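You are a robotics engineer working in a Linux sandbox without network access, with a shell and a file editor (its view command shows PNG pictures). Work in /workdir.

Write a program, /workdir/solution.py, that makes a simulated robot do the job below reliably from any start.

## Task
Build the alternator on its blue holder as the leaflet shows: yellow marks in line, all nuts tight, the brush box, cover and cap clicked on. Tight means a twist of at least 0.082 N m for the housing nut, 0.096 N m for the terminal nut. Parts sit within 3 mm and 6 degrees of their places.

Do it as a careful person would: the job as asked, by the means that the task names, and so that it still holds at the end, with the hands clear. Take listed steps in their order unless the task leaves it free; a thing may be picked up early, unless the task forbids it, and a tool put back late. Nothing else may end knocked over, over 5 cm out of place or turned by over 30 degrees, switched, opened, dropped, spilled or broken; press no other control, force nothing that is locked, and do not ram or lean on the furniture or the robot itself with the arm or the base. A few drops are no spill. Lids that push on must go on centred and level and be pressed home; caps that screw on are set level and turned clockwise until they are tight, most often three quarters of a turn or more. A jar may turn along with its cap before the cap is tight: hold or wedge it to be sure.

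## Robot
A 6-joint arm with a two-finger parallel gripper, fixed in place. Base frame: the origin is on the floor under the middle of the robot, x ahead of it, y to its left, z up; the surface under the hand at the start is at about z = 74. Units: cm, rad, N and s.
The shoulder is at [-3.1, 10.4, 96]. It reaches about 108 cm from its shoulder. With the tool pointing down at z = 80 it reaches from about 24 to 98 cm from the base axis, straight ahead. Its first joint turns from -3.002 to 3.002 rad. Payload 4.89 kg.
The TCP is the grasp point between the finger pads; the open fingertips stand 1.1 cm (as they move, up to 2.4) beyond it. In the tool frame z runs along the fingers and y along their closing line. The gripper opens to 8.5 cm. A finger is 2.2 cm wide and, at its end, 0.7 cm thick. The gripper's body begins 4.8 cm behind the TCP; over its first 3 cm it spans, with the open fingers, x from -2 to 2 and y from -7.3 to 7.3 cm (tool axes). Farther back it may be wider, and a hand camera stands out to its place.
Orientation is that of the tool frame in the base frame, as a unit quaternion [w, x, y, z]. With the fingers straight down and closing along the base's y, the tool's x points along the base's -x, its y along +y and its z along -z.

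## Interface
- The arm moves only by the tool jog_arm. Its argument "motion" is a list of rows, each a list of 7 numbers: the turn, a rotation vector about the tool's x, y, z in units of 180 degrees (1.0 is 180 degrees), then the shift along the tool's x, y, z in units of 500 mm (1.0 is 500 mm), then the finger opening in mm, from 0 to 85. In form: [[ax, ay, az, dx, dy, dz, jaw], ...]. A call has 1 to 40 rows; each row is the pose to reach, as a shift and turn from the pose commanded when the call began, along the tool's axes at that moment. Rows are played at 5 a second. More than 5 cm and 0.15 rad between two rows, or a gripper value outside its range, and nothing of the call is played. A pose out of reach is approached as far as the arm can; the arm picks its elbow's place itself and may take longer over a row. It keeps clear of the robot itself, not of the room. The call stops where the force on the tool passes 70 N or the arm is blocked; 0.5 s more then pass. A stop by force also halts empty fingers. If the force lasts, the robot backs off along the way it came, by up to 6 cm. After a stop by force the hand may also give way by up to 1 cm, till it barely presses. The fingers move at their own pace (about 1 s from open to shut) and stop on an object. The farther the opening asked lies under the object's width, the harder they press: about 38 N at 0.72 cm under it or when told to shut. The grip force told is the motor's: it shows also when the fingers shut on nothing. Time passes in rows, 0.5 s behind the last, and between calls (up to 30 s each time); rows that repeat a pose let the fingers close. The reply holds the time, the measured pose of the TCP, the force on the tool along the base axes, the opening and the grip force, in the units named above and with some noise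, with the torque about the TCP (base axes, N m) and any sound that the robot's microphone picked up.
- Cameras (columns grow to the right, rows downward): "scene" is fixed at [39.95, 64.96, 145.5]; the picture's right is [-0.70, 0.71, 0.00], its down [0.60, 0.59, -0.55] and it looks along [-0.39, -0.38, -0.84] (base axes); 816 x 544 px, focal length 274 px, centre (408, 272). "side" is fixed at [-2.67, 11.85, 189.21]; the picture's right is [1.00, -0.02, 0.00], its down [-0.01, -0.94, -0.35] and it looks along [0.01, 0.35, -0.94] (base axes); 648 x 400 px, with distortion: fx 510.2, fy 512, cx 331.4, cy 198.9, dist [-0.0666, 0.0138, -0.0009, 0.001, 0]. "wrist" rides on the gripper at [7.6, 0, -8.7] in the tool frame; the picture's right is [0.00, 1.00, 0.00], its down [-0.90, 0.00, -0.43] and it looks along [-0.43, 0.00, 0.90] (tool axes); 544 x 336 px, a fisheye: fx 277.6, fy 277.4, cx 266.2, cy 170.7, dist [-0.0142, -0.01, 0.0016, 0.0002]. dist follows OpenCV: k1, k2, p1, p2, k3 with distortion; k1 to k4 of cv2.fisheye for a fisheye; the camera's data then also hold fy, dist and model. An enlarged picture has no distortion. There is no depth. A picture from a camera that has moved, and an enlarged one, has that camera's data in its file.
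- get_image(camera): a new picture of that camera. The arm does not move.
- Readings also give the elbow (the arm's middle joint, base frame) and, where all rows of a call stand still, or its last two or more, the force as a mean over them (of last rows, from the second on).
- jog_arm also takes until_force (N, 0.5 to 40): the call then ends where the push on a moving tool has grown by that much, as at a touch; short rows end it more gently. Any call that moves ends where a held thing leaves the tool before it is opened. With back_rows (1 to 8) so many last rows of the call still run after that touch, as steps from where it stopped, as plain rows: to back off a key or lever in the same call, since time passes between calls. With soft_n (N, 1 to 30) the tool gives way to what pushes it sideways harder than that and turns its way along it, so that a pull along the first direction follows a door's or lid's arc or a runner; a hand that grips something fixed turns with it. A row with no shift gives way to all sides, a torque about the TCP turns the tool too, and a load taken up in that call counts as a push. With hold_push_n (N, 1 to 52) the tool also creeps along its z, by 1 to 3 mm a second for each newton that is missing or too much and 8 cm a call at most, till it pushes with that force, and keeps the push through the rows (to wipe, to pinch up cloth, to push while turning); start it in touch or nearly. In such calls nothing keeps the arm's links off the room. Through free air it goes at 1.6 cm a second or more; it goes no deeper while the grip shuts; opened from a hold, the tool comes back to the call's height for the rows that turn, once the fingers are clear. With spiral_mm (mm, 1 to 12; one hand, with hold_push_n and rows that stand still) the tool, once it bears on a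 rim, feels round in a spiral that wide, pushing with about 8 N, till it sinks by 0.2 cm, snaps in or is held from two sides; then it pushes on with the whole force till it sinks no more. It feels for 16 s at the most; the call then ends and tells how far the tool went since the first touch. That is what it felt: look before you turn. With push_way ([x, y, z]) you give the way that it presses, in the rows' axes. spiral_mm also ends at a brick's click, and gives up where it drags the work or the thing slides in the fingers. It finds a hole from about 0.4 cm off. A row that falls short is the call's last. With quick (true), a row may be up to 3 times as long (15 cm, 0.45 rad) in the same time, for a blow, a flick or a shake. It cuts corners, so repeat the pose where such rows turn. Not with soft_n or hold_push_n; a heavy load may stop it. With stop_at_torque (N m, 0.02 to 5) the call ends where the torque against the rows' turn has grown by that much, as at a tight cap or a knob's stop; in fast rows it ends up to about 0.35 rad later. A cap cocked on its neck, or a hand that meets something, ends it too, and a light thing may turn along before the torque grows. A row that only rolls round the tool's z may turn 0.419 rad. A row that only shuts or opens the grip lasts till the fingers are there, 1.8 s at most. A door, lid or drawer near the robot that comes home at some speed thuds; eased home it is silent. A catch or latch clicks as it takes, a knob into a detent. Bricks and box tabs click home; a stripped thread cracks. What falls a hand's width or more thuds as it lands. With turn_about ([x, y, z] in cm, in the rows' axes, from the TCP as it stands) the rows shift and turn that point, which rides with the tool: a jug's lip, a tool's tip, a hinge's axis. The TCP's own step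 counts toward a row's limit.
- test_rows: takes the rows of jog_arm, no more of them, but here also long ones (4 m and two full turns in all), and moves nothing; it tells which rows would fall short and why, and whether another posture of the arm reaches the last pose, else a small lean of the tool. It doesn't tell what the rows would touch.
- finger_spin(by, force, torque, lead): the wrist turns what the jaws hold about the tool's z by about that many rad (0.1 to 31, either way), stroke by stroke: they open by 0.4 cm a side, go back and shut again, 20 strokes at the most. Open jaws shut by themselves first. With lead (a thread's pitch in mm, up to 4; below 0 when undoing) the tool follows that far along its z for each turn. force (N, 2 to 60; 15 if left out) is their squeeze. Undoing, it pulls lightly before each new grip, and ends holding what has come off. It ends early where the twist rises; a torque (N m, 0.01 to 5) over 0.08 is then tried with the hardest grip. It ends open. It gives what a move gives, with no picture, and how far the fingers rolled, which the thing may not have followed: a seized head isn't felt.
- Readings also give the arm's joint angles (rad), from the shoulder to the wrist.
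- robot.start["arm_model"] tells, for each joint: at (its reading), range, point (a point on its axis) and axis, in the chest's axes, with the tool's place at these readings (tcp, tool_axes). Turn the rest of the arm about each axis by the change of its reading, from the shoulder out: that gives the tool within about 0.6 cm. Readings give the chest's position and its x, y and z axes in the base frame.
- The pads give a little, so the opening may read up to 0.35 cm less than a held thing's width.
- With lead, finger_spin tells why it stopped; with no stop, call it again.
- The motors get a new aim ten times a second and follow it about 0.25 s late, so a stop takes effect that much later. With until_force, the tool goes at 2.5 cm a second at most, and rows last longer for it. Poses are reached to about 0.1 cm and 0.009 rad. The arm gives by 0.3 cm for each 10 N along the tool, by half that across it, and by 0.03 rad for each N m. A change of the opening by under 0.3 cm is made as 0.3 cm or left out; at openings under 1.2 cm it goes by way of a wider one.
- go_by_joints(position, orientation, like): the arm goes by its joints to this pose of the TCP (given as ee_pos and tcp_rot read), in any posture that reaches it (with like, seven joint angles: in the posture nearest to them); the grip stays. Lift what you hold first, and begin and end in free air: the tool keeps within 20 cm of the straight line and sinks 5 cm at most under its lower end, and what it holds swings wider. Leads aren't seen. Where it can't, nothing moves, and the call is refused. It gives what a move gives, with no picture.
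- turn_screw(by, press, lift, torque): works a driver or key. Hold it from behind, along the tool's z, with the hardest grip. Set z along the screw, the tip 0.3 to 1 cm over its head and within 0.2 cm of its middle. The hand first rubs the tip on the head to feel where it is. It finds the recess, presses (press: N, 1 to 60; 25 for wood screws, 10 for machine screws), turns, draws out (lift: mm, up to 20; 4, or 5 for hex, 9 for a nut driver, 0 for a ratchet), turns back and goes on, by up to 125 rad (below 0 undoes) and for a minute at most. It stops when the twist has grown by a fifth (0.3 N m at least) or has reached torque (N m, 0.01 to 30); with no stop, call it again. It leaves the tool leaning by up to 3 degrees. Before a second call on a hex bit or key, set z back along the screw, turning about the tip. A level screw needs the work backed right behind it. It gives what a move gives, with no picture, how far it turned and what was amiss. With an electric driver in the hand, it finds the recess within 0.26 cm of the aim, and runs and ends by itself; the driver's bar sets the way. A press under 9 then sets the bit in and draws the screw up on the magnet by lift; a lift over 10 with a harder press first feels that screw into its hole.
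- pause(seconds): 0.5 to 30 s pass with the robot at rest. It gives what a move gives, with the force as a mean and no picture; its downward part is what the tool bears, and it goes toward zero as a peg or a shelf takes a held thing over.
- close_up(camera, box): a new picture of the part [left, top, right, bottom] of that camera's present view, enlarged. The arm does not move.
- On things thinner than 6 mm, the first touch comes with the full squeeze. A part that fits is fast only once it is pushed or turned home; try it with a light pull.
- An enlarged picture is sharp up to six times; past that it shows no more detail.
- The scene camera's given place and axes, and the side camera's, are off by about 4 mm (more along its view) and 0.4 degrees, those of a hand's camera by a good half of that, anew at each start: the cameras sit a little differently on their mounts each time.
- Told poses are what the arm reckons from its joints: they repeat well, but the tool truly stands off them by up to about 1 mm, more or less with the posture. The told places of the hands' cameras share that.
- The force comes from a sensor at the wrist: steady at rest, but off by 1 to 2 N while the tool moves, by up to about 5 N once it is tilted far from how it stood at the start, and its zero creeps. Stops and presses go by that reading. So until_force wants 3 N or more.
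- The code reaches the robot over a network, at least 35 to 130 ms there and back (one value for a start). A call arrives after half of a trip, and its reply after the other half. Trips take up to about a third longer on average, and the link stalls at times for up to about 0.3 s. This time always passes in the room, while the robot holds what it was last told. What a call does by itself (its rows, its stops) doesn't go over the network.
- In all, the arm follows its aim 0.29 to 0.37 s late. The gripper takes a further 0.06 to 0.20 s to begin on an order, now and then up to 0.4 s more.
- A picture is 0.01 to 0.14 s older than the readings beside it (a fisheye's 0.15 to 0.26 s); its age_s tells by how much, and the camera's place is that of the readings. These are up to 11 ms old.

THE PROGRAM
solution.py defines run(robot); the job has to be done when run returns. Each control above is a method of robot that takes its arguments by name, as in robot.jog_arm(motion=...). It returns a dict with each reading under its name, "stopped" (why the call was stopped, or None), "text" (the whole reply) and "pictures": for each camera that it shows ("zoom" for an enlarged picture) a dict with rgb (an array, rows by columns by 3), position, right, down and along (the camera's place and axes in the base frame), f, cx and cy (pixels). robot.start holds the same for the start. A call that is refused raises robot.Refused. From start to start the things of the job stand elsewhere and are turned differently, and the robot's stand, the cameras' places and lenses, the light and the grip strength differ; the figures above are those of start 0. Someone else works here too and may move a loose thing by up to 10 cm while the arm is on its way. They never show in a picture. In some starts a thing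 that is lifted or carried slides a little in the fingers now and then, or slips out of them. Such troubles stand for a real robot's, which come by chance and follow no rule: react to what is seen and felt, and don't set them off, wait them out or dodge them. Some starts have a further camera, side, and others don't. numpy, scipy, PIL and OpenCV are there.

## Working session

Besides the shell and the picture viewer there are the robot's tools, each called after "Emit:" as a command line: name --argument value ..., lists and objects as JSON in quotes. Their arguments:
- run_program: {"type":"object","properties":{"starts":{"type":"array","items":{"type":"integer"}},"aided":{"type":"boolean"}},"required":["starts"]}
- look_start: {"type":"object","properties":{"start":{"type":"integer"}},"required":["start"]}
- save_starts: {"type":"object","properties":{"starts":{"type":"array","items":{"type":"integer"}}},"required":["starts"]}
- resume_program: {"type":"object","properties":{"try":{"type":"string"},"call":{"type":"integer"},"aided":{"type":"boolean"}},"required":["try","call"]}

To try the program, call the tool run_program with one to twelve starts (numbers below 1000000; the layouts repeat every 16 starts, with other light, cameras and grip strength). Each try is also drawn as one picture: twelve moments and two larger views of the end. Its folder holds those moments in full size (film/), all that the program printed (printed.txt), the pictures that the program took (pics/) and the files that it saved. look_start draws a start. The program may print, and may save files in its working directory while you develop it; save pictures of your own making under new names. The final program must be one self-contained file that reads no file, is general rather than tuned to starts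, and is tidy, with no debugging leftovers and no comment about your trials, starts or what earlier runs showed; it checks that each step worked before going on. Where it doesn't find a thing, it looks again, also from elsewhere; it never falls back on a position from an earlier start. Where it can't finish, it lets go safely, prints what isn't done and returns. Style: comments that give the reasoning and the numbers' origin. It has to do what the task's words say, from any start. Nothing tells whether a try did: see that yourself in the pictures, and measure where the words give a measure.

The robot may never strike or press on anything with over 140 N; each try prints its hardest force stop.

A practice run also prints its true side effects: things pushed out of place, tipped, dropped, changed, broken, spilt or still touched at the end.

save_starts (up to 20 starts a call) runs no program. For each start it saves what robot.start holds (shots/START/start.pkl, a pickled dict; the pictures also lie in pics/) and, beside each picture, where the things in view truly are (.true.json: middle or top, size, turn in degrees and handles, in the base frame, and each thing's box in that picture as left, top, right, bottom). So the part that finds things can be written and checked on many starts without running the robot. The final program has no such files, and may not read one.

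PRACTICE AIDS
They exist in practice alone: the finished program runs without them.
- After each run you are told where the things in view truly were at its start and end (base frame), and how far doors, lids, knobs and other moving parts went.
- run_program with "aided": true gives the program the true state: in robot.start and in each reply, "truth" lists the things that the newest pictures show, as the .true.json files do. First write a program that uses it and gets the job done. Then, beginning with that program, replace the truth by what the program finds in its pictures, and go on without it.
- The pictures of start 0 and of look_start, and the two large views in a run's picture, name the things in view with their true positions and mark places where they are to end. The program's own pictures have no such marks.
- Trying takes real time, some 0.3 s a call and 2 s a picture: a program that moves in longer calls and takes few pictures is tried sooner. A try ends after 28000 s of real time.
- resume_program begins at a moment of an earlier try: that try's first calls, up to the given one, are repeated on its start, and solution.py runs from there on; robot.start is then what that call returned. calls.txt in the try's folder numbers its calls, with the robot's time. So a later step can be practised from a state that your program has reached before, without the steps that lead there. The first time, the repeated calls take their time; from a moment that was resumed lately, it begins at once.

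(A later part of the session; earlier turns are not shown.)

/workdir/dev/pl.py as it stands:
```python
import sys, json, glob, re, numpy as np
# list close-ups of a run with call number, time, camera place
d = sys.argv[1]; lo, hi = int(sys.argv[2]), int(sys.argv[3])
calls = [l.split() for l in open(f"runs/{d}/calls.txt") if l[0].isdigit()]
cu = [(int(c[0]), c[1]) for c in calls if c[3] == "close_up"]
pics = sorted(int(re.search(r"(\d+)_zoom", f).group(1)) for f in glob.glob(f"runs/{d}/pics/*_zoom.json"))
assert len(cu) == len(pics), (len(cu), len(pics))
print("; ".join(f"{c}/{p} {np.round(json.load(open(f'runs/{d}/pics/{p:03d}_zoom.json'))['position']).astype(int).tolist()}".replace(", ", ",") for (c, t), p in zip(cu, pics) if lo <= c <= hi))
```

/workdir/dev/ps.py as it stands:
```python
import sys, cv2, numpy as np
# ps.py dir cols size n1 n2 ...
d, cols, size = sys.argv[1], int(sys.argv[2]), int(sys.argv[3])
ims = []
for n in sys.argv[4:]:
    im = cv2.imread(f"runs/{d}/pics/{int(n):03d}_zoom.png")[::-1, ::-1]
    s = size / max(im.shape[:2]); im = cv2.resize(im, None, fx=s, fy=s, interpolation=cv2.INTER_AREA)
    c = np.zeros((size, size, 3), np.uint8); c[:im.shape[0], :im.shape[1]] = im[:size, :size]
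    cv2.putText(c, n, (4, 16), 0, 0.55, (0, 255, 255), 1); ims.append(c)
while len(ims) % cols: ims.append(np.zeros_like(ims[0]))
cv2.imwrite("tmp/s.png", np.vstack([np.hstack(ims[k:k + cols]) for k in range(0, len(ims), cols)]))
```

```bash
cd /workdir && cat src/b_shapes.py src/e_part.py
```

```text
# ------------------------------------------------------------------------------------------
# Outlines: the edges of each part that show in a picture
# ------------------------------------------------------------------------------------------

class Shape:
    """Edge points with their tangents, and the upright tubes that may hide them."""

    tilt, rest = 0.0, Pose()                    # it stands upright, so this is the part's own frame
    on_bench = (1.0, 1.0, 0.08, 0, 0, 0.2)      # how far a first guess may be off: it is level, its height known

    def __init__(self, spacing, period=2 * PI):
        self.spacing = spacing
        self.period = period            # the turn after which it looks the same; 0 if round
        self.points, self.tangents = np.zeros((0, 3)), np.zeros((0, 3))
        self.walls, self.solids, self.bulk = [], [], []

    def _add(self, points, tangents):
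        self.points = np.vstack([self.points, points])
        self.tangents = np.vstack([self.tangents, tangents])
        return self

    def ring(self, r, z, at=(0, 0), middle=0.0, span=2 * PI):
        n = max(math.ceil(r * span / self.spacing), math.ceil(2 * span))
        a = middle + span * ((np.arange(n) + 0.5) / n - 0.5)
        return self._add(np.c_[at[0] + r * np.cos(a), at[1] + r * np.sin(a), np.full(n, z)],
                         np.c_[-np.sin(a), np.cos(a), np.zeros(n)])

    def line(self, a, b):
        way = np.subtract(b, a)
        n = math.ceil(norm(way) / self.spacing)
        return self._add(a + np.outer((np.arange(n) + 0.5) / n, way), np.tile(way / norm(way), (n, 1)))

    def lines(self, corners, z, closed=True):
        for a, b in zip(corners, corners[1:] + corners[:closed]):
            self.line((*a, z), (*b, z))
        return self

    def frame(self, corners):
        for a, b in zip(corners, corners[1:] + corners[:1]):
            self.line(a, b)
        return self

    def wall(self, r, low, high, at=(0, 0)):
        """An upright cylinder, of which the two flanks show."""
        heights = np.linspace(low, high, max(3, math.ceil((high - low) / self.spacing / 1.5)))
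        self.walls.append((np.array(at, float), r, heights))
        return self

    def solid(self, r, low, high, at=(0, 0), bore=-1.0):
        self.solids.append((np.array(at, float), r, bore, low, high))
        if bore < 3.0:
            return self.column(r, high, at)
        # The fingers fit into so wide a bore: only its wall and its floor are in their way.
        for a in every(0.6 * (r - bore) / r):
            self.column(0.55 * (r - bore), high, (r + bore) / 2 * heading(a))
        return self.column(r, low, at)

    def column(self, r, top, at=(0, 0)):
        """Room that the hand has to keep out of."""
        self.bulk.append((at[0], at[1], r, top))
        return self

    def middle(self):
        return (self.points.min(0) + self.points.max(0)) / 2

    def size(self):
        return float(np.linalg.norm(self.points - self.middle, axis=1).max())

    @property
    def height(self):
        return max(top for *_, top in self.bulk)

    def columns(self, pose):
        bulk = np.array(self.bulk)
        tops = pose.out(bulk[:, [0, 1, 3]])
        return np.c_[tops[:, :2], bulk[:, 2], tops[:, 2]]

    def underside(self):
        return np.array([[x, y, 0] + r * heading(k * PI / 4) for x, y, r, _ in self.bulk for k in range(8)])

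    def seen_from(self, eye):
        """The edge points that the part itself leaves free to an eye in its own frame."""
        points, tangents = [self.points], [self.tangents]
        for at, r, z in self.walls:
            way = eye[:2] - at
            for side in (-1, 1):
                a = math.atan2(way[1], way[0]) + side * math.acos(min(1.0, r / norm(way)))
                points.append(np.c_[np.tile(at + r * heading(a)[:2], (len(z), 1)), z])
                tangents.append(np.tile(UP, (len(z), 1)))
        points, tangents = np.vstack(points), np.vstack(tangents)
        way = (eye - points) / np.linalg.norm(eye - points, axis=1, keepdims=True)
        slope, free = way[:, :2], np.ones(len(points), bool)
        for at, r, bore, low, high in self.solids:
            # The sight line is within the tube's height from `first` to `last` cm along it.
            ends = (np.array([[low], [high]]) - points[:, 2]) / (way[:, 2] + 1e-9)
            first, last = np.maximum(ends.min(0), 0.06), ends.max(0)
            foot = points[:, :2] - at
            nearest = np.clip(-(foot * slope).sum(1) / ((slope ** 2).sum(1) + 1e-9),
                              first, np.maximum(first, last))
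            off = [np.linalg.norm(foot + slope * t[:, None], axis=1) for t in (nearest, first, last)]
            free &= ~((last > first) & (off[0] < r - 0.01) & (np.maximum(off[1], off[2]) > bore + 0.01))
        return points[free], tangents[free]


class Toppled(Shape):
    """A part that was spun about its axis, then tilted with its top towards +x.  This frame is level, under it."""

    def __init__(self, upright, tilt, spin=0.0):
        super().__init__(upright.spacing, upright.period if tilt == PI else 2 * PI)
        self.upright, self.tilt, self.spin = upright, tilt, spin
        self.skin = np.array([[*at, z] + r * heading(a) for at, r, _, low, high in upright.solids
                              for z in np.linspace(low, high, 2 + int(high - low)) for a in every(PI / 6)])
        self.rest = self.leaning(tilt)
        self.points = self.rest.out(upright.points)
        for x, y, z in self.rest.out(self.skin):
            self.column(0.4, z, (x, y))
        # So near the bench the hand can swing by a quarter turn only: what is upside down first goes on its side.
        self.halfway = Toppled(upright, PI / 2, spin) if tilt == PI else None

    def leaning(self, tilt):
        """The part's own frame when it touches the bench at that tilt, with its foot where it is now."""
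        R = turn([0, tilt, 0]) @ turn(self.spin * UP)
        return Pose((-self.upright.height / 2 * math.sin(self.tilt), 0, -(self.skin @ R[2]).min()), R)

    def seen_from(self, eye):
        points, tangents = self.upright.seen_from(self.rest.into(eye))
        return self.rest.out(points), tangents @ self.rest.R.T


STUD_ANGLES = np.radians([45.0, 135.0, -141.9, -38.1])
STUDS = [6.155 * heading(a)[:2] for a in STUD_ANGLES]
TERMINAL = np.array([3.345, -1.355])    # the copper stud; the rectifier's peg mirrors it
PEG = TERMINAL * [-1, 1]
REGULATOR_AT = np.array([0.0, -3.64])
FIN_EDGES = [(k - 1.5) * 0.298 + side for k in range(4) for side in (-0.05, 0.05)]      # on the regulator


def holder_shape():
    s = Shape(0.35)
    s.ring(4.165, 3.52).ring(2.8, 3.52).ring(4.165, 0.59).ring(2.8, 0.59).solid(4.165, 0, 3.52, bore=2.8)
    s.lines([(9.48, 5.49), (-9.48, 5.49), (-9.48, -5.49), (9.48, -5.49)], 0.57)
    for x, r, tip in ((7.2, 0.47, 0.236), (-6.8, 0.307, 0.153)):
        at = (x, 0)
        s.ring(0.79, 3.93, at).wall(0.79, 0.8, 3.7, at).solid(0.79, 0, 3.93, at)
        s.ring(tip, 6.19, at).wall(r, 4.1, 5.5, at).solid(r, 0, 5.9, at).column(r, 6.2, at)
    for x in np.linspace(-8.7, 8.7, 16):
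        for y in np.linspace(-4.7, 4.7, 9):
            if abs(x) > 8 or abs(y) > 4:
                s.column(0.9, 1.0 if abs(x) > 7 and abs(y) > 3 else 0.6, (x, y))    # bolts in the corners
    return s


def block_shape():
    s = Shape(0.3, PI / 2).lines([(4.22, 4.22), (-4.22, 4.22), (-4.22, -4.22), (4.22, -4.22)], 4.5)
    for at in itertools.product(np.linspace(-3.7, 3.7, 10), repeat=2):
        s.column(0.6, 4.6, at)
    return s


def drive_end_shape():
    s = Shape(0.3)
    s.ring(5.41, 3.39).ring(5.175, 3.39).solid(5.41, 0.3, 3.39, bore=4.7)
    s.ring(2.25, 1.67).ring(1.91, 1.67).ring(0.97, 0.31).solid(2.25, 0, 1.67, bore=1.85)
    for x, hole, end in ((7.2, 0.496, 1.12), (-6.8, 0.33, 0.96)):
        s.ring(hole, 1.59, (x, 0)).ring(end, 1.59, (x, 0), 0 if x > 0 else PI, 2.2)
        s.column(end, 1.6, (x, 0)).column(1.7, 1.6, (0.8 * x, 0))
    for at in STUDS:
        s.wall(0.28, 4.0, 9.4, at).ring(0.19, 9.83, at).solid(0.28, 2, 9.7, at).column(0.8, 3.4, at)
    return s


def slip_ring_end_shape():
    s = Shape(0.22)
    s.ring(1.456, 4.62).ring(0.85, 4.62).solid(1.456, 0, 4.62, bore=0.85).column(5.41, 3.55)
    for a, span in ((0, 0.8), (PI / 2, 1.0), (PI, 0.8), (-PI / 2, 1.25)):
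        s.ring(5.39, 3.55, middle=a + (0.06 * math.cos(a)), span=span)
    for a, at in zip(STUD_ANGLES, STUDS):
        s.ring(0.34, 3.55, at).ring(0.745, 3.55, at, a, 2.4).column(0.8, 3.55, at)
    s.wall(0.284, 3.8, 9.6, TERMINAL).ring(0.21, 10.0, TERMINAL).solid(0.284, 0, 9.85, TERMINAL)
    s.wall(0.244, 3.7, 4.6, PEG)
    for x in (-1.1, 1.1):
        s.wall(0.19, 3.7, 4.4, REGULATOR_AT + [x, 0])
    return s


def rectifier_shape():
    s = Shape(0.2)
    s.ring(2.38, 0.87, middle=PI / 2, span=3.3).ring(4.585, 0.87, middle=PI / 2, span=3.3)
    s.ring(0.84, 1.87, TERMINAL).ring(0.34, 1.87, TERMINAL).solid(0.84, 0, 1.87, TERMINAL)
    s.ring(0.84, 0.76, PEG).ring(0.3, 0.76, PEG).column(0.84, 0.8, PEG)
    for a in np.linspace(-0.1, PI + 0.1, 11):
        s.column(1.2, 1.2, 3.5 * heading(a))
    for k in range(6):
        diode = 3.095 * heading(PI / 2 + (k - 2.5) * 0.544)
        s.ring(0.583, 1.0, diode).ring(0.42, 1.18, diode)
    return s


def regulator_shape():
    s = Shape(0.1, PI)
    s.lines([(1.7, 0.695), (-1.7, 0.695), (-1.7, -0.695), (1.7, -0.695)], 0.895).solid(0.78, 0, 1.7)
    for x in (-1.1, 1.1):
        s.ring(0.238, 0.895, (x, 0)).column(0.9, 0.9, (x, 0))
    for x in FIN_EDGES:
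        s.lines([(x, -0.5), (x, 0.5)], 1.94, closed=False)
    return s


def fallen_regulator(tilt):
    s = Shape(0.1, PI).solid(0.695, 0, 1.94 if tilt == PI else 1.5).column(0.5, 1.94)
    for x in (-1.0, 1.0):
        s.solid(0.69, 0.01, 0.89, (x, 0))
    if tilt == PI:
        s.lines([(1.7, 0.695), (-1.7, 0.695), (-1.7, -0.695), (1.7, -0.695)], 0.0)
        s.ring(0.238, 0.0, (1.1, 0)).ring(0.238, 0.0, (-1.1, 0))
    else:
        s.frame([(1.7, 0.695, 0), (-1.7, 0.695, 0), (-1.7, 0.695, 0.895), (1.7, 0.695, 0.895)])
        # Only the block and its fins tell which way the top points.
        s.line((0.65, 0.55, 1.55), (-0.65, 0.55, 1.55))
        for x in (-0.65, 0.65):
            s.line((x, 0.55, 1.0), (x, 0.55, 1.55))
        for x in FIN_EDGES:
            s.line((x, 0.5, 1.63), (x, 0.5, 1.9))
    return Toppled(s, tilt, PI / 2)


def brush_box_shape():
    s = Shape(0.1)
    s.ring(1.14, 1.9).ring(1.14, 0.0).wall(1.14, 0.2, 1.6).solid(1.14, 0, 1.9).solid(0.85, 0, 1.6, (0, -1.7))
    s.lines([(0.8, -1.1), (0.8, -2.557), (-0.8, -2.557), (-0.8, -1.1)], 1.63, closed=False)
    for x in (-1, 1):
        s.lines([(x * 0.265, -1.17), (x * 0.531, -1.17), (x * 0.531, -2.35), (x * 0.265, -2.35)], 1.765)
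    return s


def fallen_brush_box(tilt, side=1):
    s = Shape(0.1).ring(1.14, 0.0).solid(1.14, 0, 1.9).solid(0.8, 0, 1.6, (0, -1.7))
    if tilt == PI:
        s.lines([(0.8, -0.9), (0.8, -2.557), (-0.8, -2.557), (-0.8, -0.9)], 0.0, closed=False)
        return Toppled(s, tilt)
    x = -0.8 * side
    s.ring(1.14, 1.9).wall(1.14, 0.2, 1.7).frame([(x, -0.85, 0), (x, -2.557, 0), (x, -2.557, 1.63), (x, -0.85, 1.63)])
    return Toppled(s, tilt, PI / 2 - side * (PI / 2 - 0.135))


def cover_shape():
    s = Shape(0.3)
    s.ring(5.196, 3.42).ring(5.196, 0.0).solid(5.196, 0, 3.42)
    s.ring(1.683, 3.42).ring(1.683, 4.4).ring(1.5, 4.63).solid(1.683, 0, 4.4)
    s.spacing = 0.12    # the hole and the mark are all that tell how it is turned
    s.ring(0.76, 3.42, TERMINAL)
    return s.lines([(0.46, -3.9), (-0.46, -3.9), (-0.46, -5.12), (0.46, -5.12)], 3.42)


def nut_shape(flats, height, sides=False):
    s = Shape(0.07, PI / 3)
    corners = [flats / math.sqrt(3) * heading(a)[:2] for a in every(PI / 3, PI / 6)]
    s.lines(corners, height - 0.09)
    for corner in corners if sides else ():
        s.line((*corner, 0.1), (*corner, height - 0.1))
    return s.ring(0.369, height).ring(flats / 2, 0.0).solid(flats / 2, 0, height - 0.09)


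def bearing_shape(outer, seal_out, seal_in, bore, height, sides=False):
    s = Shape(0.15, 0)
    for r in (outer, seal_out, seal_in, bore):
        s.ring(r, height)
    if sides:
        s.spacing = 0.06
        s.ring(outer + 0.02, 0.06).wall(outer + 0.02, 0.15, height - 0.15).solid(outer + 0.02, 0, height - 0.06)
    return s.column(outer, height)


def stator_shape():
    s = Shape(0.35, 0)
    s.ring(4.99, 3.41).ring(4.99, 1.0).ring(3.836, 3.41).ring(3.836, 1.0).wall(4.99, 1.1, 3.3)
    s.ring(4.564, 4.34).ring(3.983, 4.34)
    return s.solid(4.99, 1.0, 3.41, bore=3.836).solid(4.564, 0, 4.34, bore=3.983)


def rotor_shape(sides=False):
    s = Shape(0.14, 0)
    s.on_bench = (1.0, 1.0, 0.4, 0, 0, 0)       # in the wooden block's hole it stands 0.3 cm higher
    s.ring(0.36, 13.79).wall(0.591, 9.7, 13.3).solid(0.591, 8.7, 13.5)
    s.ring(0.881, 9.51).ring(0.881, 8.7).solid(0.881, 8.7, 9.51)
    s.ring(0.52, 0.0).wall(0.7, 0.3, 4.0).solid(0.69, 0.1, 4.5)
    s.spacing = 0.25
    for z in (12.02, 12.29, 12.73, 13.03, 13.48):       # the slip rings
        s.ring(0.6, z)
    if sides:
        s.ring(1.0, 4.1).wall(1.0, 4.15, 4.65).solid(0.99, 4.1, 4.75).wall(0.881, 8.85, 9.45)
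        s.ring(2.9, 4.72).ring(2.9, 8.72).wall(3.75, 5.6, 7.9)
    else:
        s.spacing = 0.4
        s.ring(3.7, 7.8).wall(3.74, 5.2, 7.4)
    return s.solid(3.68, 5.45, 7.8).solid(2.8, 4.72, 8.68).column(3.8, 8.7)


def cap_shape():
    s = Shape(0.08, 0).ring(0.447, 1.524).ring(0.745, 1.22).ring(0.745, 0.06).wall(0.745, 0.1, 1.1)
    return s.solid(0.745, 0, 1.22).solid(0.55, 0, 1.42)


def bush_shape():
    s = Shape(0.1, 0).ring(1.042, 2.325).ring(0.338, 2.325).ring(1.042, 1.61).ring(0.674, 0.05)
    return s.wall(0.674, 0.1, 1.4).solid(1.042, 1.61, 2.325).solid(0.674, 0, 1.61)


def sleeve_shape():
    return Shape(0.12, 0).ring(1.642, 0.85).ring(0.979, 0.85).ring(1.642, 0.02).solid(1.642, 0, 0.85)


def fallen_sleeve(tilt):
    s = Shape(0.12, 0).ring(1.642, 0.0).ring(1.42, 0.0).ring(1.642, 0.85)
    if tilt == PI:
        return Toppled(s.ring(0.979, 0.7).solid(1.642, 0, 0.85, bore=1.42), tilt)
    return Toppled(s.ring(0.979, 0.85).wall(1.642, 0.1, 0.75).solid(1.642, 0, 0.85), tilt)


LARGE_BEARING, SMALL_BEARING = (1.724, 1.479, 1.0, 0.754, 1.06), (1.376, 1.19, 0.821, 0.633, 0.76)

SHAPES = {
    "holder": holder_shape(),
    "block": block_shape(),
    "drive end housing": drive_end_shape(),
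    "large bearing": bearing_shape(*LARGE_BEARING),
    "stator": stator_shape(),
    "rotor": rotor_shape(),
    "small bearing": bearing_shape(*SMALL_BEARING),
    "sleeve": sleeve_shape(),
    "slip ring housing": slip_ring_end_shape(),
    "housing nut": nut_shape(1.19, 1.11),
    "rectifier": rectifier_shape(),
    "regulator": regulator_shape(),
    "brush box": brush_box_shape(),
    "cover": cover_shape(),
    "bush": bush_shape(),
    "terminal nut": nut_shape(1.41, 0.9),
    "cap": cap_shape(),
}

# How the tall and the small parts come to rest when they fall over: on two rims, on a side or upside down.
TOPPLED = {
    "rotor": [Toppled(rotor_shape(sides=True), tilt) for tilt in (1.07, PI / 2, 2.07)],
    "housing nut": [Toppled(nut_shape(1.19, 1.11, sides=True), PI / 2)],
    "sleeve": [fallen_sleeve(PI / 2), fallen_sleeve(PI)],
    "regulator": [fallen_regulator(PI / 2), fallen_regulator(PI)],
    "brush box": [fallen_brush_box(PI / 2), fallen_brush_box(PI / 2, -1), fallen_brush_box(PI)],
    "bush": [Toppled(SHAPES["bush"], 1.35), Toppled(SHAPES["bush"], PI)],
    "terminal nut": [Toppled(nut_shape(1.41, 0.9, sides=True), PI / 2)],
    "cap": [Toppled(SHAPES["cap"], PI / 2), Toppled(SHAPES["cap"], PI)],
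}

# On a slant a bearing's face is foreshortened, and its side tells more.
SLANTED = {**SHAPES, "large bearing": bearing_shape(*LARGE_BEARING, sides=True),
           "small bearing": bearing_shape(*SMALL_BEARING, sides=True)}


def postures(name, shapes=SHAPES):
    return [shapes[name], *TOPPLED.get(name, ())]


# ------------------------------------------------------------------------------------------
# The parts: where the fingers take them and where they belong
# ------------------------------------------------------------------------------------------

class Grip:
    """Where the fingers take a part: its width there, their tips' height, and the hand's yaws."""

    def __init__(self, width, tips, yaws=(0.0,), at=(0, 0), spare=1.2):
        self.width, self.tips, self.yaws, self.at, self.spare = width, tips, yaws, at, spare

    def hand(self, yaw, lean=0.0):
        """The hand in the part's frame.  It leans about the closing line, so the pads stay flat on the part."""
        tips = hand_pose((*self.at, self.tips + 0.4 * abs(math.sin(lean))), yaw) @ Pose(R=turn([0, lean, 0]))
        # When leaning, the tips' low corner comes 0.4 cm from the part's middle, or it would miss a flat part.
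        return tips @ Pose((0.7 * np.sign(lean), 0, -tip_reach(self.width)))


TERMINAL_WAY = math.atan2(TERMINAL[1], TERMINAL[0])
SQUARE = every(PI / 2)                      # between the four studs
PAST_TERMINAL = every(PI, TERMINAL_WAY)     # the hand's narrow side towards the terminal stud

# The first grip is the one to build with; the others serve to fetch a part from an awkward place.
GRIPS = {
    "drive end housing": [Grip(4.5, 0.65, SQUARE, spare=1.0), Grip(0.56, 7.0, every(PI / 6), STUDS[0]),
                          Grip(0.56, 7.0, every(PI / 6), STUDS[2])],
    "large bearing": [Grip(3.5, 0.45)],
    # Too wide to span.  Its weight prises the fingers off its wall unless they reach far down the core.
    "stator": [Grip(1.25, 1.15, every(PI), (0, 4.36), spare=1.4)],
    "rotor": [Grip(1.2, 9.9, spare=2.0)],
    "small bearing": [Grip(2.8, 0.2)],
    "sleeve": [Grip(3.3, 0.2)],
    "slip ring housing": [Grip(2.9, 3.7, PAST_TERMINAL), Grip(0.57, 6.5, every(PI / 12), TERMINAL, spare=1.6)],
    "housing nut": [Grip(1.19, 0.25, [PI / 2], spare=1.0), Grip(1.19, 0.65, [PI / 2], spare=0.8)],
    "regulator": [Grip(1.39, 0.25)],
    "rectifier": [Grip(1.68, 1.2, every(PI / 6), TERMINAL)],
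    "brush box": [Grip(3.7, 1.0, every(PI), (0, -0.71)),
                  Grip(2.28, 0.4, np.add.outer(every(PI, PI / 2), [-0.4, -0.2, 0, 0.2, 0.4]).ravel(), spare=1.0)],
    "cover": [Grip(3.37, 3.55, PAST_TERMINAL), Grip(3.37, 3.55, every(PI / 12))],
    "bush": [Grip(2.08, 1.65)],
    "terminal nut": [Grip(1.41, 0.45, [PI / 2], spare=1.0)],          # high, to clear the cover's boss
    "cap": [Grip(1.49, 0.4)],
}

# Where a toppled part is taken: its width there, that point in its own frame, and the hand's yaw.
# It can be stood up by the first grip only, which closes across its axis.
TOPPLED_GRIPS = {
    "rotor": [(1.2, (0, 0, 12.0), 0), (7.4, (0, 0, 6.7), 0)],
    "sleeve": [(3.3, (0, 0, 0.42), 0)],
    "housing nut": [(1.37, (0, 0, 0.55), 0), (1.11, (0, 0, 0.55), PI / 2)],
    "regulator": [(3.4, (0, 0, 0.45), 0)],
    "brush box": [(3.7, (0, -0.71, 0.85), 0)],
    "bush": [(2.08, (0, 0, 1.9), 0)],
    "terminal nut": [(1.63, (0, 0, 0.45), 0), (0.9, (0, 0, 0.45), PI / 2)],
    "cap": [(1.49, (0, 0, 0.8), 0), (1.5, (0, 0, 0.76), PI / 2)],
}

# Where each part belongs: the height of its foot over the holder's, its place, how it may be
# turned (for round parts: the hand's yaw), and from how high above it is lowered.
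SEATS = {
    "drive end housing": (3.6, (0, 0), [0.0], 3.0),
    "large bearing": (4.05, (0, 0), SQUARE, 2.0),
    "stator": (5.55, (0, 0), SQUARE, 8.5),
    "rotor": (1.05, (0, 0), SQUARE, 9.0),
    "small bearing": (10.5, (0, 0), SQUARE, 5.0),
    "sleeve": (10.55, (0, 0), SQUARE, 5.0),
    "slip ring housing": (8.47, (0, 0), [0.0], 7.0),
    "housing nut": (12.02, STUDS[0], None, 3.0),
    "regulator": (12.03, REGULATOR_AT, every(PI), 1.8),
    "rectifier": (12.03, (0, 0), [0.0], 8.2),
    "brush box": (13.1, (0, 0), [0.0], 2.6),
    "cover": (12.03, (0, 0), [0.0], 4.2),
    "bush": (14.0, TERMINAL, PAST_TERMINAL, 6.2),
    "terminal nut": (16.3, TERMINAL, None, 4.0),
    "cap": (17.48, TERMINAL, PAST_TERMINAL, 3.0),
}


class Part:
    def __init__(self, name, pose=None):
        self.name, self.pose = name, pose
        self.shape = SHAPES[name]
        self.built = False
        self.stud, self.tight = None, False     # of a nut
        self.lost = False                       # whether it had to be searched for, and so may lie any way up
        self.score = 0.0                        # how well its outline fitted at the last close look
        self.missed = []                        # places where a close look did not find it, or no grip would do
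        self.bumped = []                        # poses of the hand in which the fingers did not get it

    def refuted(self):
        """A place that has failed twice is not the part's, whatever it seems."""
        return [p for p in self.missed if sum(norm(p - q) < 1.5 for q in self.missed) > 1]

    def bumps(self, hand):
        """How often the hand has failed in about that pose, or in the one turned by half a turn."""
        return sum(norm(hand.p - old.p) < 0.7 and abs(np.diag(hand.R.T @ old.R)).min() > 0.96 for old in self.bumped)

    def grips(self):
        if not self.shape.tilt:
            return GRIPS[self.name]
        places = [(width, self.shape.rest.out(point), yaw) for width, point, yaw in TOPPLED_GRIPS[self.name]]
        return [Grip(width, max(0.15, z - 1.0), every(PI, yaw), (x, y), spare=min(1.6, WIDE_OPEN - width))
                for width, (x, y, z), yaw in places]

    def tipped(self):
        """Its shape once the hand has tipped it towards upright."""
        return self.shape.tilt and self.shape.halfway or SHAPES[self.name]

    def in_the_way(self, grip, points):
        """Whether the part's own studs, or the body of a toppled rotor, would meet those points of the hand."""
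        own = SHAPES[self.name].columns(Pose())
        if self.shape.tilt:
            return gap(self.shape.rest.into(points), own[own[:, 2] > 2]) < 0.2
        return gap(points, own[(own[:, 3] > grip.tips + 3) & (np.linalg.norm(own[:, :2] - grip.at, axis=1) > 1)]) < 0.4

    def columns(self):
        return self.shape.columns(self.pose)

    def footprint(self, margin):
        """Circles round it.  The taller it is, the farther its image spreads in slanting views."""
        columns = self.columns()
        return np.c_[columns[:, :2], columns[:, 2] + margin + 0.15 * np.minimum(columns[:, 3] - self.pose.p[2], 5)]

    def alike(self):
        """All the poses in which it stands just the same."""
        return [self.pose @ Pose.level((0, 0, 0), a) for a in every(self.shape.period or PI / 12)]

    def stand_ins(self):
        """Level poses about the middle of a small part that lies awkwardly, each with what speaks against it.

        Upright fingers can pinch it as if it lay so; best low down, and along the line about which it tilts."""
        if self.shape.period or self.shape.size > 2.5:
            return []
        half = self.shape.height / 2
        return [(Pose.level(self.pose.out([0, 0, half]) + (up - half) * UP, a),
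                 1.5 * up + 2 * abs(self.pose.R[:, 2] @ heading(a + PI / 2)))
                for up in (0.0, 0.15, 0.3, 0.45) for a in every(PI / 18)]
```

```bash
cd /workdir && python3 dev/pl.py 054_start162 700 930; cat dev/r10.py; sed -n 1,200p runs/054_start162/calls.txt | head -3
```

```text
702/762 [49,-22,101]; 705/765 [56,-18,101]; 708/768 [53,-31,90]; 712/772 [48,-29,85]; 716/776 [58,-5,100]; 723/783 [58,-2,103]; 726/786 [58,-10,104]; 731/791 [37,-30,94]; 736/796 [44,-31,86]; 742/803 [64,-22,108]; 744/805 [64,-22,107]; 751/812 [67,-22,107]; 754/815 [63,-15,107]; 758/819 [45,-27,91]; 763/824 [42,-22,86]; 768/829 [61,-20,103]; 771/832 [61,-20,99]; 778/839 [62,-23,105]; 781/843 [62,-15,105]; 784/846 [77,-45,97]; 788/850 [75,-48,89]; 796/858 [73,-37,103]; 799/861 [78,-29,103]; 802/864 [70,-26,97]; 805/867 [65,-33,97]; 807/869 [69,-38,117]; 808/870 [69,-38,117]; 811/873 [41,-29,117]; 812/874 [41,-29,117]; 817/880 [67,-33,97]; 822/885 [65,-44,117]; 823/886 [65,-44,117]; 826/889 [64,-29,97]; 832/895 [65,-33,99]; 835/898 [70,-25,99]; 838/901 [70,-25,98]; 841/904 [65,-33,98]; 851/914 [65,-43,117]; 852/915 [65,-43,117]; 855/918 [64,-29,97]; 861/925 [65,-33,99]; 864/928 [70,-25,99]; 867/931 [70,-26,98]; 870/934 [65,-33,98]; 880/944 [65,-43,117]; 881/945 [65,-43,117]; 884/948 [64,-29,97]; 890/954 [65,-33,99]; 893/957 [70,-25,99]; 896/960 [70,-26,97]; 899/964 [65,-33,97]; 901/966 [65,-43,117]; 902/967 [65,-43,117]; 905/970 [65,-28,97]; 911/976 [65,-33,99]; 914/979 [70,-25,99]; 917/982 [70,-26,98]; 920/985 [65,-33,98]
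import random
TRUE = {"stator": "wound stator", "rotor": "small rotor", "sleeve": "bearing sleeve", "rectifier": "small rectifier", "regulator": "blue regulator", "bush": "terminal bush", "cover": "end cover", "cap": "terminal cap"}
class Dropper(Builder):
    armed = False
    def go(self, goal):
        if self.armed and self.held:
            self.armed = False
            arm, part, path = self.arm, self.held, self.plan(goal)
            k = self.rng.choice([0, 1, self.rng.randint(2, len(path)), self.rng.randint(2, len(path)), len(path) - 2, len(path)])
            if k: arm.follow(path[:k])
            arm.rest()
            arm.fingers(self.grip.width + 0.4)
            say("DROP", part.name, "row", k, "of", len(path), "at", self.holder.pose.into((arm.tool @ self.in_hand).p))
            arm.fingers(self.grip.width - HARD_GRIP); arm.rest()
            r = self.robot.get_image(camera="scene"); t = r.get("truth") or []; t = t["things"] if isinstance(t, dict) else t
            say("TRUE", [(self.holder.pose.into(x["centre"]).round(1).tolist(), x.get("tilt")) for x in t if x["name"] == TRUE.get(part.name, part.name)])
            raise Trouble("dropped on purpose")
        super().go(goal)
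    def fetch(self, part, seats):
        super().fetch(part, seats)
        if part not in self.dropped:
            self.dropped.append(part)
            self.armed = self.rng.random() < {"drive end housing": 0.6, "stator": 0.9, "rotor": 0.75}.get(part.name, 0.7)
            if part.name == "cover" and self.rng.random() < 0.6:
                self.armed = False; self.bias = self.bias @ Pose.level((0, 0, 0), self.rng.choice([-0.06, 0.05])); say("COVER SPUN")
    def assemble(self, names):
        for name in names:
            try:
                super().assemble([name])
            except GiveUp as reason:
                say("FAILED", name, reason)
                if name in list(SEATS)[:7]: raise
                self.leave()
                for part in self.parts:
                    if part.name == name and not part.built: part.built = True
    def fasten(self, name, studs):
        for stud in studs[:2]:
            nut = self.part(name)
            self.persist(nut, functools.partial(self.start_nut, nut, stud))
            if name == "housing nut": self.leave_nut(nut)
            else: self.persist(nut, functools.partial(self.run_down, nut))
def run(robot):
    robot = Spy(robot)
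    w = Dropper(robot); w.rng = random.Random(int(robot.start["pictures"]["wrist"]["rgb"].sum())); w.dropped = []
    try:
        w.build()
    except (Trouble, GiveUp, robot.Refused) as reason:
        print(f"Stopped, as {reason}.")
    w.leave()
1 5.3 s jog_arm
2 5.4 s close_up
3 10.3 s jog_arm
```

```bash
cd /workdir && python3 dev/ps.py 054_start162 4 400 850 858 861 864 867 880 889 895 898 901 904 918; cat src/c_vision.py
```

```text
# ------------------------------------------------------------------------------------------
# Vision: outlines are searched for in a picture, then fitted to its edges
# ------------------------------------------------------------------------------------------

def tip_reach(opening):
    """How far the fingertips stand beyond the TCP.  They swing on links 5.7 cm long."""
    return math.sqrt(5.7 ** 2 - (opening / 2 - 0.55) ** 2) - 3.25


def camera_pose(picture):
    axes = np.array([picture[k] for k in ("right", "down", "along")], float).T
    return Pose(picture["position"], turn(rotvec(axes)))


class View:
    """A picture without distortion, and where the hand was when it was taken."""

    def __init__(self, picture, tool=None, opening=0.0, fix=None):
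        self.rgb = np.asarray(picture["rgb"])
        self.f, self.centre = picture["f"], np.array([picture["cx"], picture["cy"]])
        self.told = self.camera = camera_pose(picture)
        self.tool, self.opening = tool, opening
        if fix:
            self.correct(fix)
        # The root evens out the contrast of dark and bright parts.
        self.image = cv2.GaussianBlur(np.sqrt(self.rgb.astype(np.float32) / 255), (0, 0), 1.0)

    def correct(self, fix):
        """`fix` shifts and turns the camera from its told place, along the tool's axes."""
        mount = Pose(self.told.p, self.tool.R)
        self.camera = mount @ fix @ mount.inverse() @ self.told

    def project(self, points):
        q = self.camera.into(points)
        return q[..., :2] / np.maximum(q[..., 2:], 1e-3) * self.f + self.centre

    def scale(self, point):
        """Pixels to a cm at that point."""
        return self.f / max(self.camera.into(point)[2], 1.0)

    def shows(self, points, margin=4):
        """Whether points lie in the picture and not behind a finger (2.2 cm wide)."""
        pixels = self.project(points)
        free = ((pixels > margin) & (pixels < np.array(self.rgb.shape[1::-1]) - 1 - margin)).all(-1)
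        if self.tool:
            q, eye = self.tool.into(points), self.tool.into(self.camera.p)
            # The sight line crosses the fingers' near and far faces; does it meet one between?
            shares = [(x - q[..., 0]) / np.maximum(eye[0] - q[..., 0], 1e-3) for x in (-1.15, 1.15)]
            tip = tip_reach(self.opening) + 0.05
            below = (q[..., 2] - tip) / np.maximum(q[..., 2] - eye[2], 1e-3)
            first, last = np.maximum(np.maximum(shares[0], below), 0), shares[1]
            ends = [q + share[..., None] * (eye - q) for share in (first, last)]
            aside = [np.abs(end[..., 1]) - self.opening / 2 for end in ends]
            free &= ~((last > first) & (aside[0] > -0.08) & (aside[1] < 0.9 + 0.5 * (tip - ends[1][..., 2])))
        return free

    def sample(self, image, points):
        pixels = self.project(points).astype(np.float32)
        return cv2.remap(image, pixels[..., 0], pixels[..., 1], cv2.INTER_LINEAR,
                         borderMode=cv2.BORDER_REPLICATE)

    def edges(self, points, tangents, window):
        """For each point the nearest strong edge across its tangent: normal, offset, strength."""
        pixels = self.project(points)
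        along = self.project(points + 0.01 * tangents) - pixels
        along /= np.linalg.norm(along, axis=1, keepdims=True) + 1e-12
        normals = np.c_[-along[:, 1], along[:, 0]]
        steps = np.arange(-window - 2, window + 3)
        profile = 0
        for aside in (-1.5, 0.0, 1.5):
            at = (pixels + aside * along)[:, None] + normals[:, None] * steps[None, :, None]
            at = at.astype(np.float32)
            profile = profile + cv2.remap(self.image, at[..., 0], at[..., 1], cv2.INTER_LINEAR,
                                          borderMode=cv2.BORDER_REPLICATE) / 3
        slope = np.linalg.norm(profile[:, 2:] - profile[:, :-2], axis=2) / 2
        before, here, after = slope[:, :-2], slope[:, 1:-1], slope[:, 2:]
        peaks = here * (here >= before) * (here >= after)
        best = np.argmax(np.sqrt(peaks) * np.exp(-0.5 * (steps[2:-2] / (0.8 * window)) ** 2), axis=1)
        a, b, c, strength = (v[np.arange(len(best)), best] for v in (before, here, after, peaks))
        offset = steps[2:-2][best] + np.clip(0.5 * (a - c) / np.minimum(a - 2 * b + c, -1e-9), -0.5, 0.5)
        # The wood's grain stays under 0.005 a pixel; the parts' edges have 0.02 and more.
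        return normals, offset, np.clip((strength - 0.004) / 0.012, 0, 1)


def visible_edges(shape, pose, view):
    points, tangents = shape.seen_from(pose.into(view.camera.p))
    points, tangents = pose.out(points), tangents @ pose.R.T
    free = view.shows(points)
    return points[free], tangents[free], len(free)


def support(shape, pose, view):
    """The share of the outline in view that lies on an edge of the picture, within 0.3 mm."""
    points, tangents, count = visible_edges(shape, pose, view)
    if len(points) < 0.25 * count:
        return 0.0
    near = max(1.3, 0.03 * view.scale(points.mean(0)))
    _, offset, strength = view.edges(points, tangents, math.ceil(near) + 2)
    share = float(np.mean(strength * (np.abs(offset) < near)))
    if shape in TOPPLED["rotor"]:
        # By their edges its two ends are much alike, but only one has rings redder than the shaft.
        own = pose @ shape.rest
        x, y, _ = own.into(view.camera.p)
        spots = own.out([[0.6 * heading(math.atan2(y, x) + a) + z * UP for z in (10.8, 12.5, 13.25)]
                         for a in (-0.7, -0.35, 0.0, 0.35, 0.7)])
        red, _, blue = np.log(view.sample(view.rgb, spots) + 6.0).T
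        shaft, *rings = np.sort(red - blue)[:, -2]      # beside the white gleam that runs along them
        share *= 0.5 + 0.5 * ramp(max(rings) - shaft, 0.35, 0.6)
    return share


def fit(shape, start, views, slack, windows=(0.2, 0.12, 0.07, 0.05, 0.04), axes=np.eye(3), fix=None):
    """Moves the outline onto the edges of the views, by robust least squares.

    `slack` tells how far the pose may be off: three shifts and three turns along `axes`.  With
    `fix`, the camera's place on the hand is fitted too, and returned with the pose."""
    pivot = shape.points.mean(0)
    slack = np.r_[slack, [0.3] * 3 + [0.006] * 3] if fix else np.array(slack, float)
    slack = np.maximum(slack, 1e-6)
    total, pose = np.zeros(len(slack)), start
    for window in windows:
        rows, misses, weights, scales = [], [], [], []
        for view in views:
            points, tangents, _ = visible_edges(shape, pose, view)
            if len(points) < 5:
                continue
            reach = max(3, round(window * view.scale(points.mean(0))))
            normals, offset, strength = view.edges(points, tangents, reach)
            q = view.camera.into(points)
            grad = view.f / q[:, 2:] * np.c_[normals, -(normals * q[:, :2]).sum(1) / q[:, 2]]
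            push = grad @ view.camera.R.T
            row = [push @ axes, np.cross(points - pose.out(pivot), push) @ axes]
            if fix:
                row += [-push @ view.tool.R, -np.cross(points - view.camera.p, push) @ view.tool.R]
            rows.append(np.hstack(row))
            misses.append(offset)
            weights.append(strength)
            scales.append(np.full(len(offset), max(0.8, reach / 4)))
        if not rows:
            break
        rows, misses = np.vstack(rows), np.concatenate(misses)
        weights, scales = np.concatenate(weights), np.concatenate(scales)
        step = np.zeros(len(slack))
        for _ in range(6):
            # Neighbouring points err together, so each counts as if it were good to 3 pixels.
            w = weights / (1 + ((misses - rows @ step) / scales) ** 2) / 3.0 ** 2
            step = np.linalg.solve(rows.T @ (rows * w[:, None]) + np.diag(slack ** -2),
                                   rows.T @ (w * misses) - total / slack ** 2)
        total += step
        R = turn(axes @ step[3:6]) @ pose.R
        pose = Pose(pose.out(pivot) + axes @ step[:3] - R @ pivot, R)
        if fix:
            fix = fix @ Pose(step[6:9], turn(step[9:]))
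            for view in views:
                view.correct(fix)
    return (pose, fix) if fix else pose


def edge_field(view, centre, z, cell, half):
    """The edges of the picture, seen from above in the plane z, as doubled angles."""
    grid = np.arange(-half, half + 1) * cell
    points = np.dstack([*np.meshgrid(centre[0] + grid, centre[1] + grid), np.full((len(grid),) * 2, z)])
    blur = 0.5 * cell * view.scale([centre[0], centre[1], z])
    image = view.sample(cv2.GaussianBlur(view.image, (0, 0), blur) if blur > 1 else view.image, points)
    gx, gy = (cv2.Sobel(image, cv2.CV_32F, *d, scale=1 / 8) for d in ((1, 0), (0, 1)))
    # Every clear edge counts alike, so that a glint does not outweigh a whole outline.
    weight = view.shows(points, 1) / ((gx * gx + gy * gy).sum(2) + 0.02 ** 2)
    return [cv2.GaussianBlur(np.float32(term.sum(2) * weight), (0, 0), 0.6)
            for term in (gx * gx - gy * gy, 2 * gx * gy)]


def search(shape, view, centre, radius, count=3, leans=(np.eye(3),), yaws=None):
    """The likeliest poses of a shape within `radius` of `centre`: upright, or with those leans."""
    size = np.linalg.norm(shape.points[:, :2], axis=1).max()
    cell = max(0.04 + 0.018 * size, 1.0 / view.scale(centre))
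    reach = math.ceil(radius / cell)
    pad = math.ceil((size + 1.2) / cell)
    low, span = yaws or (0.0, shape.period)
    turns = math.ceil(span * size / (2 * cell)) if span else 1
    poses = [Pose(centre, lean @ turn((low + k * span / turns) * UP)) for lean in leans for k in range(turns)]
    base = centre[2] + np.median(shape.points[:, 2])
    fields, width, eye = {}, 2 * reach + 1, view.camera.p
    scores = np.zeros((len(poses), width, width), np.float32)
    for k, pose in enumerate(poses):
        points, tangents = shape.seen_from(pose.into(eye))
        ends = [pose.out(points), pose.out(points + 0.01 * tangents)]
        # Each point is looked up in the plane nearest to its height, as the camera sees it there.
        layers = base + 1.5 * np.round((ends[0][:, 2] - base) / 1.5)
        ends = [eye + (p - eye) * ((layers - eye[2]) / (p[:, 2] - eye[2]))[:, None] for p in ends]
        angles = 2 * np.arctan2(*(ends[1] - ends[0])[:, 1::-1].T)
        cells = np.clip(np.round((ends[0] - centre)[:, :2] / cell).astype(int), -pad, pad) + pad
        ways = -np.c_[np.cos(angles), np.sin(angles)] / len(points)
        for z, (i, j), way in zip(layers.tolist(), cells.tolist(), ways.tolist()):
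            if z not in fields:
                fields[z] = edge_field(view, centre, z, cell, reach + pad)
            for field, share in zip(fields[z], way):
                cv2.scaleAdd(field[j:j + width, i:i + width], share, scores[k], scores[k])
    found = []
    for _ in range(count):
        k, j, i = np.unravel_index(np.argmax(scores), scores.shape)
        found.append(poses[k].shifted(np.array([i - reach, j - reach, 0]) * cell))
        scores[np.arange(k - 3, k + 4) % len(poses), max(j - 3, 0):j + 4, max(i - 3, 0):i + 4] = -1
    return found


def mean_support(shape, pose, views):
    return float(np.mean([support(shape, pose, view) for view in views]))


def best_of(shape, poses, views):
    """The pose that fits the views best, after its support."""
    return max(((mean_support(shape, pose, views), pose) for pose in poses), key=lambda pair: pair[0])


def find(shape, views, centre, radius):
    """The best fitting level pose near `centre`, with its support."""
    poses = [fit(shape, pose, views, shape.on_bench, (0.3, 0.2, 0.12, 0.07, 0.05, 0.04)[not shape.tilt:])
             for view in views for pose in search(shape, view, centre, radius)]
    return best_of(shape, poses, views)


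def fit_held(shape, pose, view):
    """Between the pads a part can shift along them, swing, and turn about the fingers' axis."""
    return fit(shape, pose, [view], (0.1, 0.02, 0.2, 0.005, 0.04, 0.05), axes=view.tool.R)


def find_held(shape, old, view, expected):
    """Like `find`, for a part in the fingers that had the pose `old` and the support `expected`."""
    # It may slide by 0.5 cm and 0.15 rad any way; a heavy part may sink farther.
    spins = [(0, 0, spin) for spin in (0.0, 0.07, -0.07, 0.14, -0.14) if shape.period or not spin]
    shifts = [(x, 0, z) for x in (0.0, 0.3, -0.3) for z in np.arange(-0.6, 1.7, 0.2)]
    tool, best = view.tool, (support(shape, old, view), old)
    # A turn about its own axis hardly spoils the cover's outline, so such turns are always tried.
    for slides in (([(0, 0, 0)], spins), (shifts, spins + [(0, 0.12, 0), (0, -0.12, 0)])):
        guesses = [tool @ Pose(p, turn(r)) @ tool.inverse() @ old for p, r in itertools.product(*slides)]
        score, pose = best_of(shape, [fit_held(shape, guess, view) for guess in guesses], [view])
        if score > best[0] + 0.06:
            best = score, pose
        if best[0] > 0.9 * expected:
            break
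    return best


def find_anyhow(shape, views, last, radius, heights):
    """Poses at any tilt, near the one that a part had before it fell, with its foot between those heights."""
    size = np.linalg.norm(shape.points[:, :2], axis=1).max()
    # Round parts may stand at a steep slant; the others lie nearly level, or toppled.
    rings = 2 if shape.tilt or shape.period and size < 4 else 3 if shape.period else 6 if size < 2 else 5
    unit = min(0.27, 1.2 / shape.size)
    slants = [[turn(k * unit * heading(a)) for a in every(2 * PI / n)]
              for k, n in enumerate((1, 6, 10, 14, 18, 20)[:rings])]
    yaws = (last.yaw - 0.6, 1.2) if size > 4 and shape.period and not shape.tilt else None      # big parts hardly spin
    step, slack, poses = np.clip(3.0 / size, 0.9, 2.4), (0.5, 0.5, 0.5, 0.15, 0.15, 0.2), []
    for z, view, leans in itertools.product(np.arange(heights[0], heights[1] + step, step), views, slants):
        for pose in search(shape, view, np.r_[last.p[:2], z], radius, 2, leans, yaws):
            # One view tells the sight line on which it lies; all of them, how far along that line.
            pose = fit(shape, pose, [view], (0.3, 0.3, 0.1, 0.1, 0.1, 0.1), (0.25, 0.15, 0.08))
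            sight = pose.out(shape.middle) - view.camera.p
            poses.append(best_of(shape, [pose.shifted(sight * dz / sight[2])
                                         for dz in np.arange(-0.6 * step, 0.6 * step, 0.12)], views))
    poses = [fit(shape, pose, views, slack) for _, pose in sorted(poses, key=lambda pair: -pair[0])[:10]]
    return sorted(((mean_support(shape, pose, views), pose) for pose in poses), key=lambda pair: -pair[0])
```

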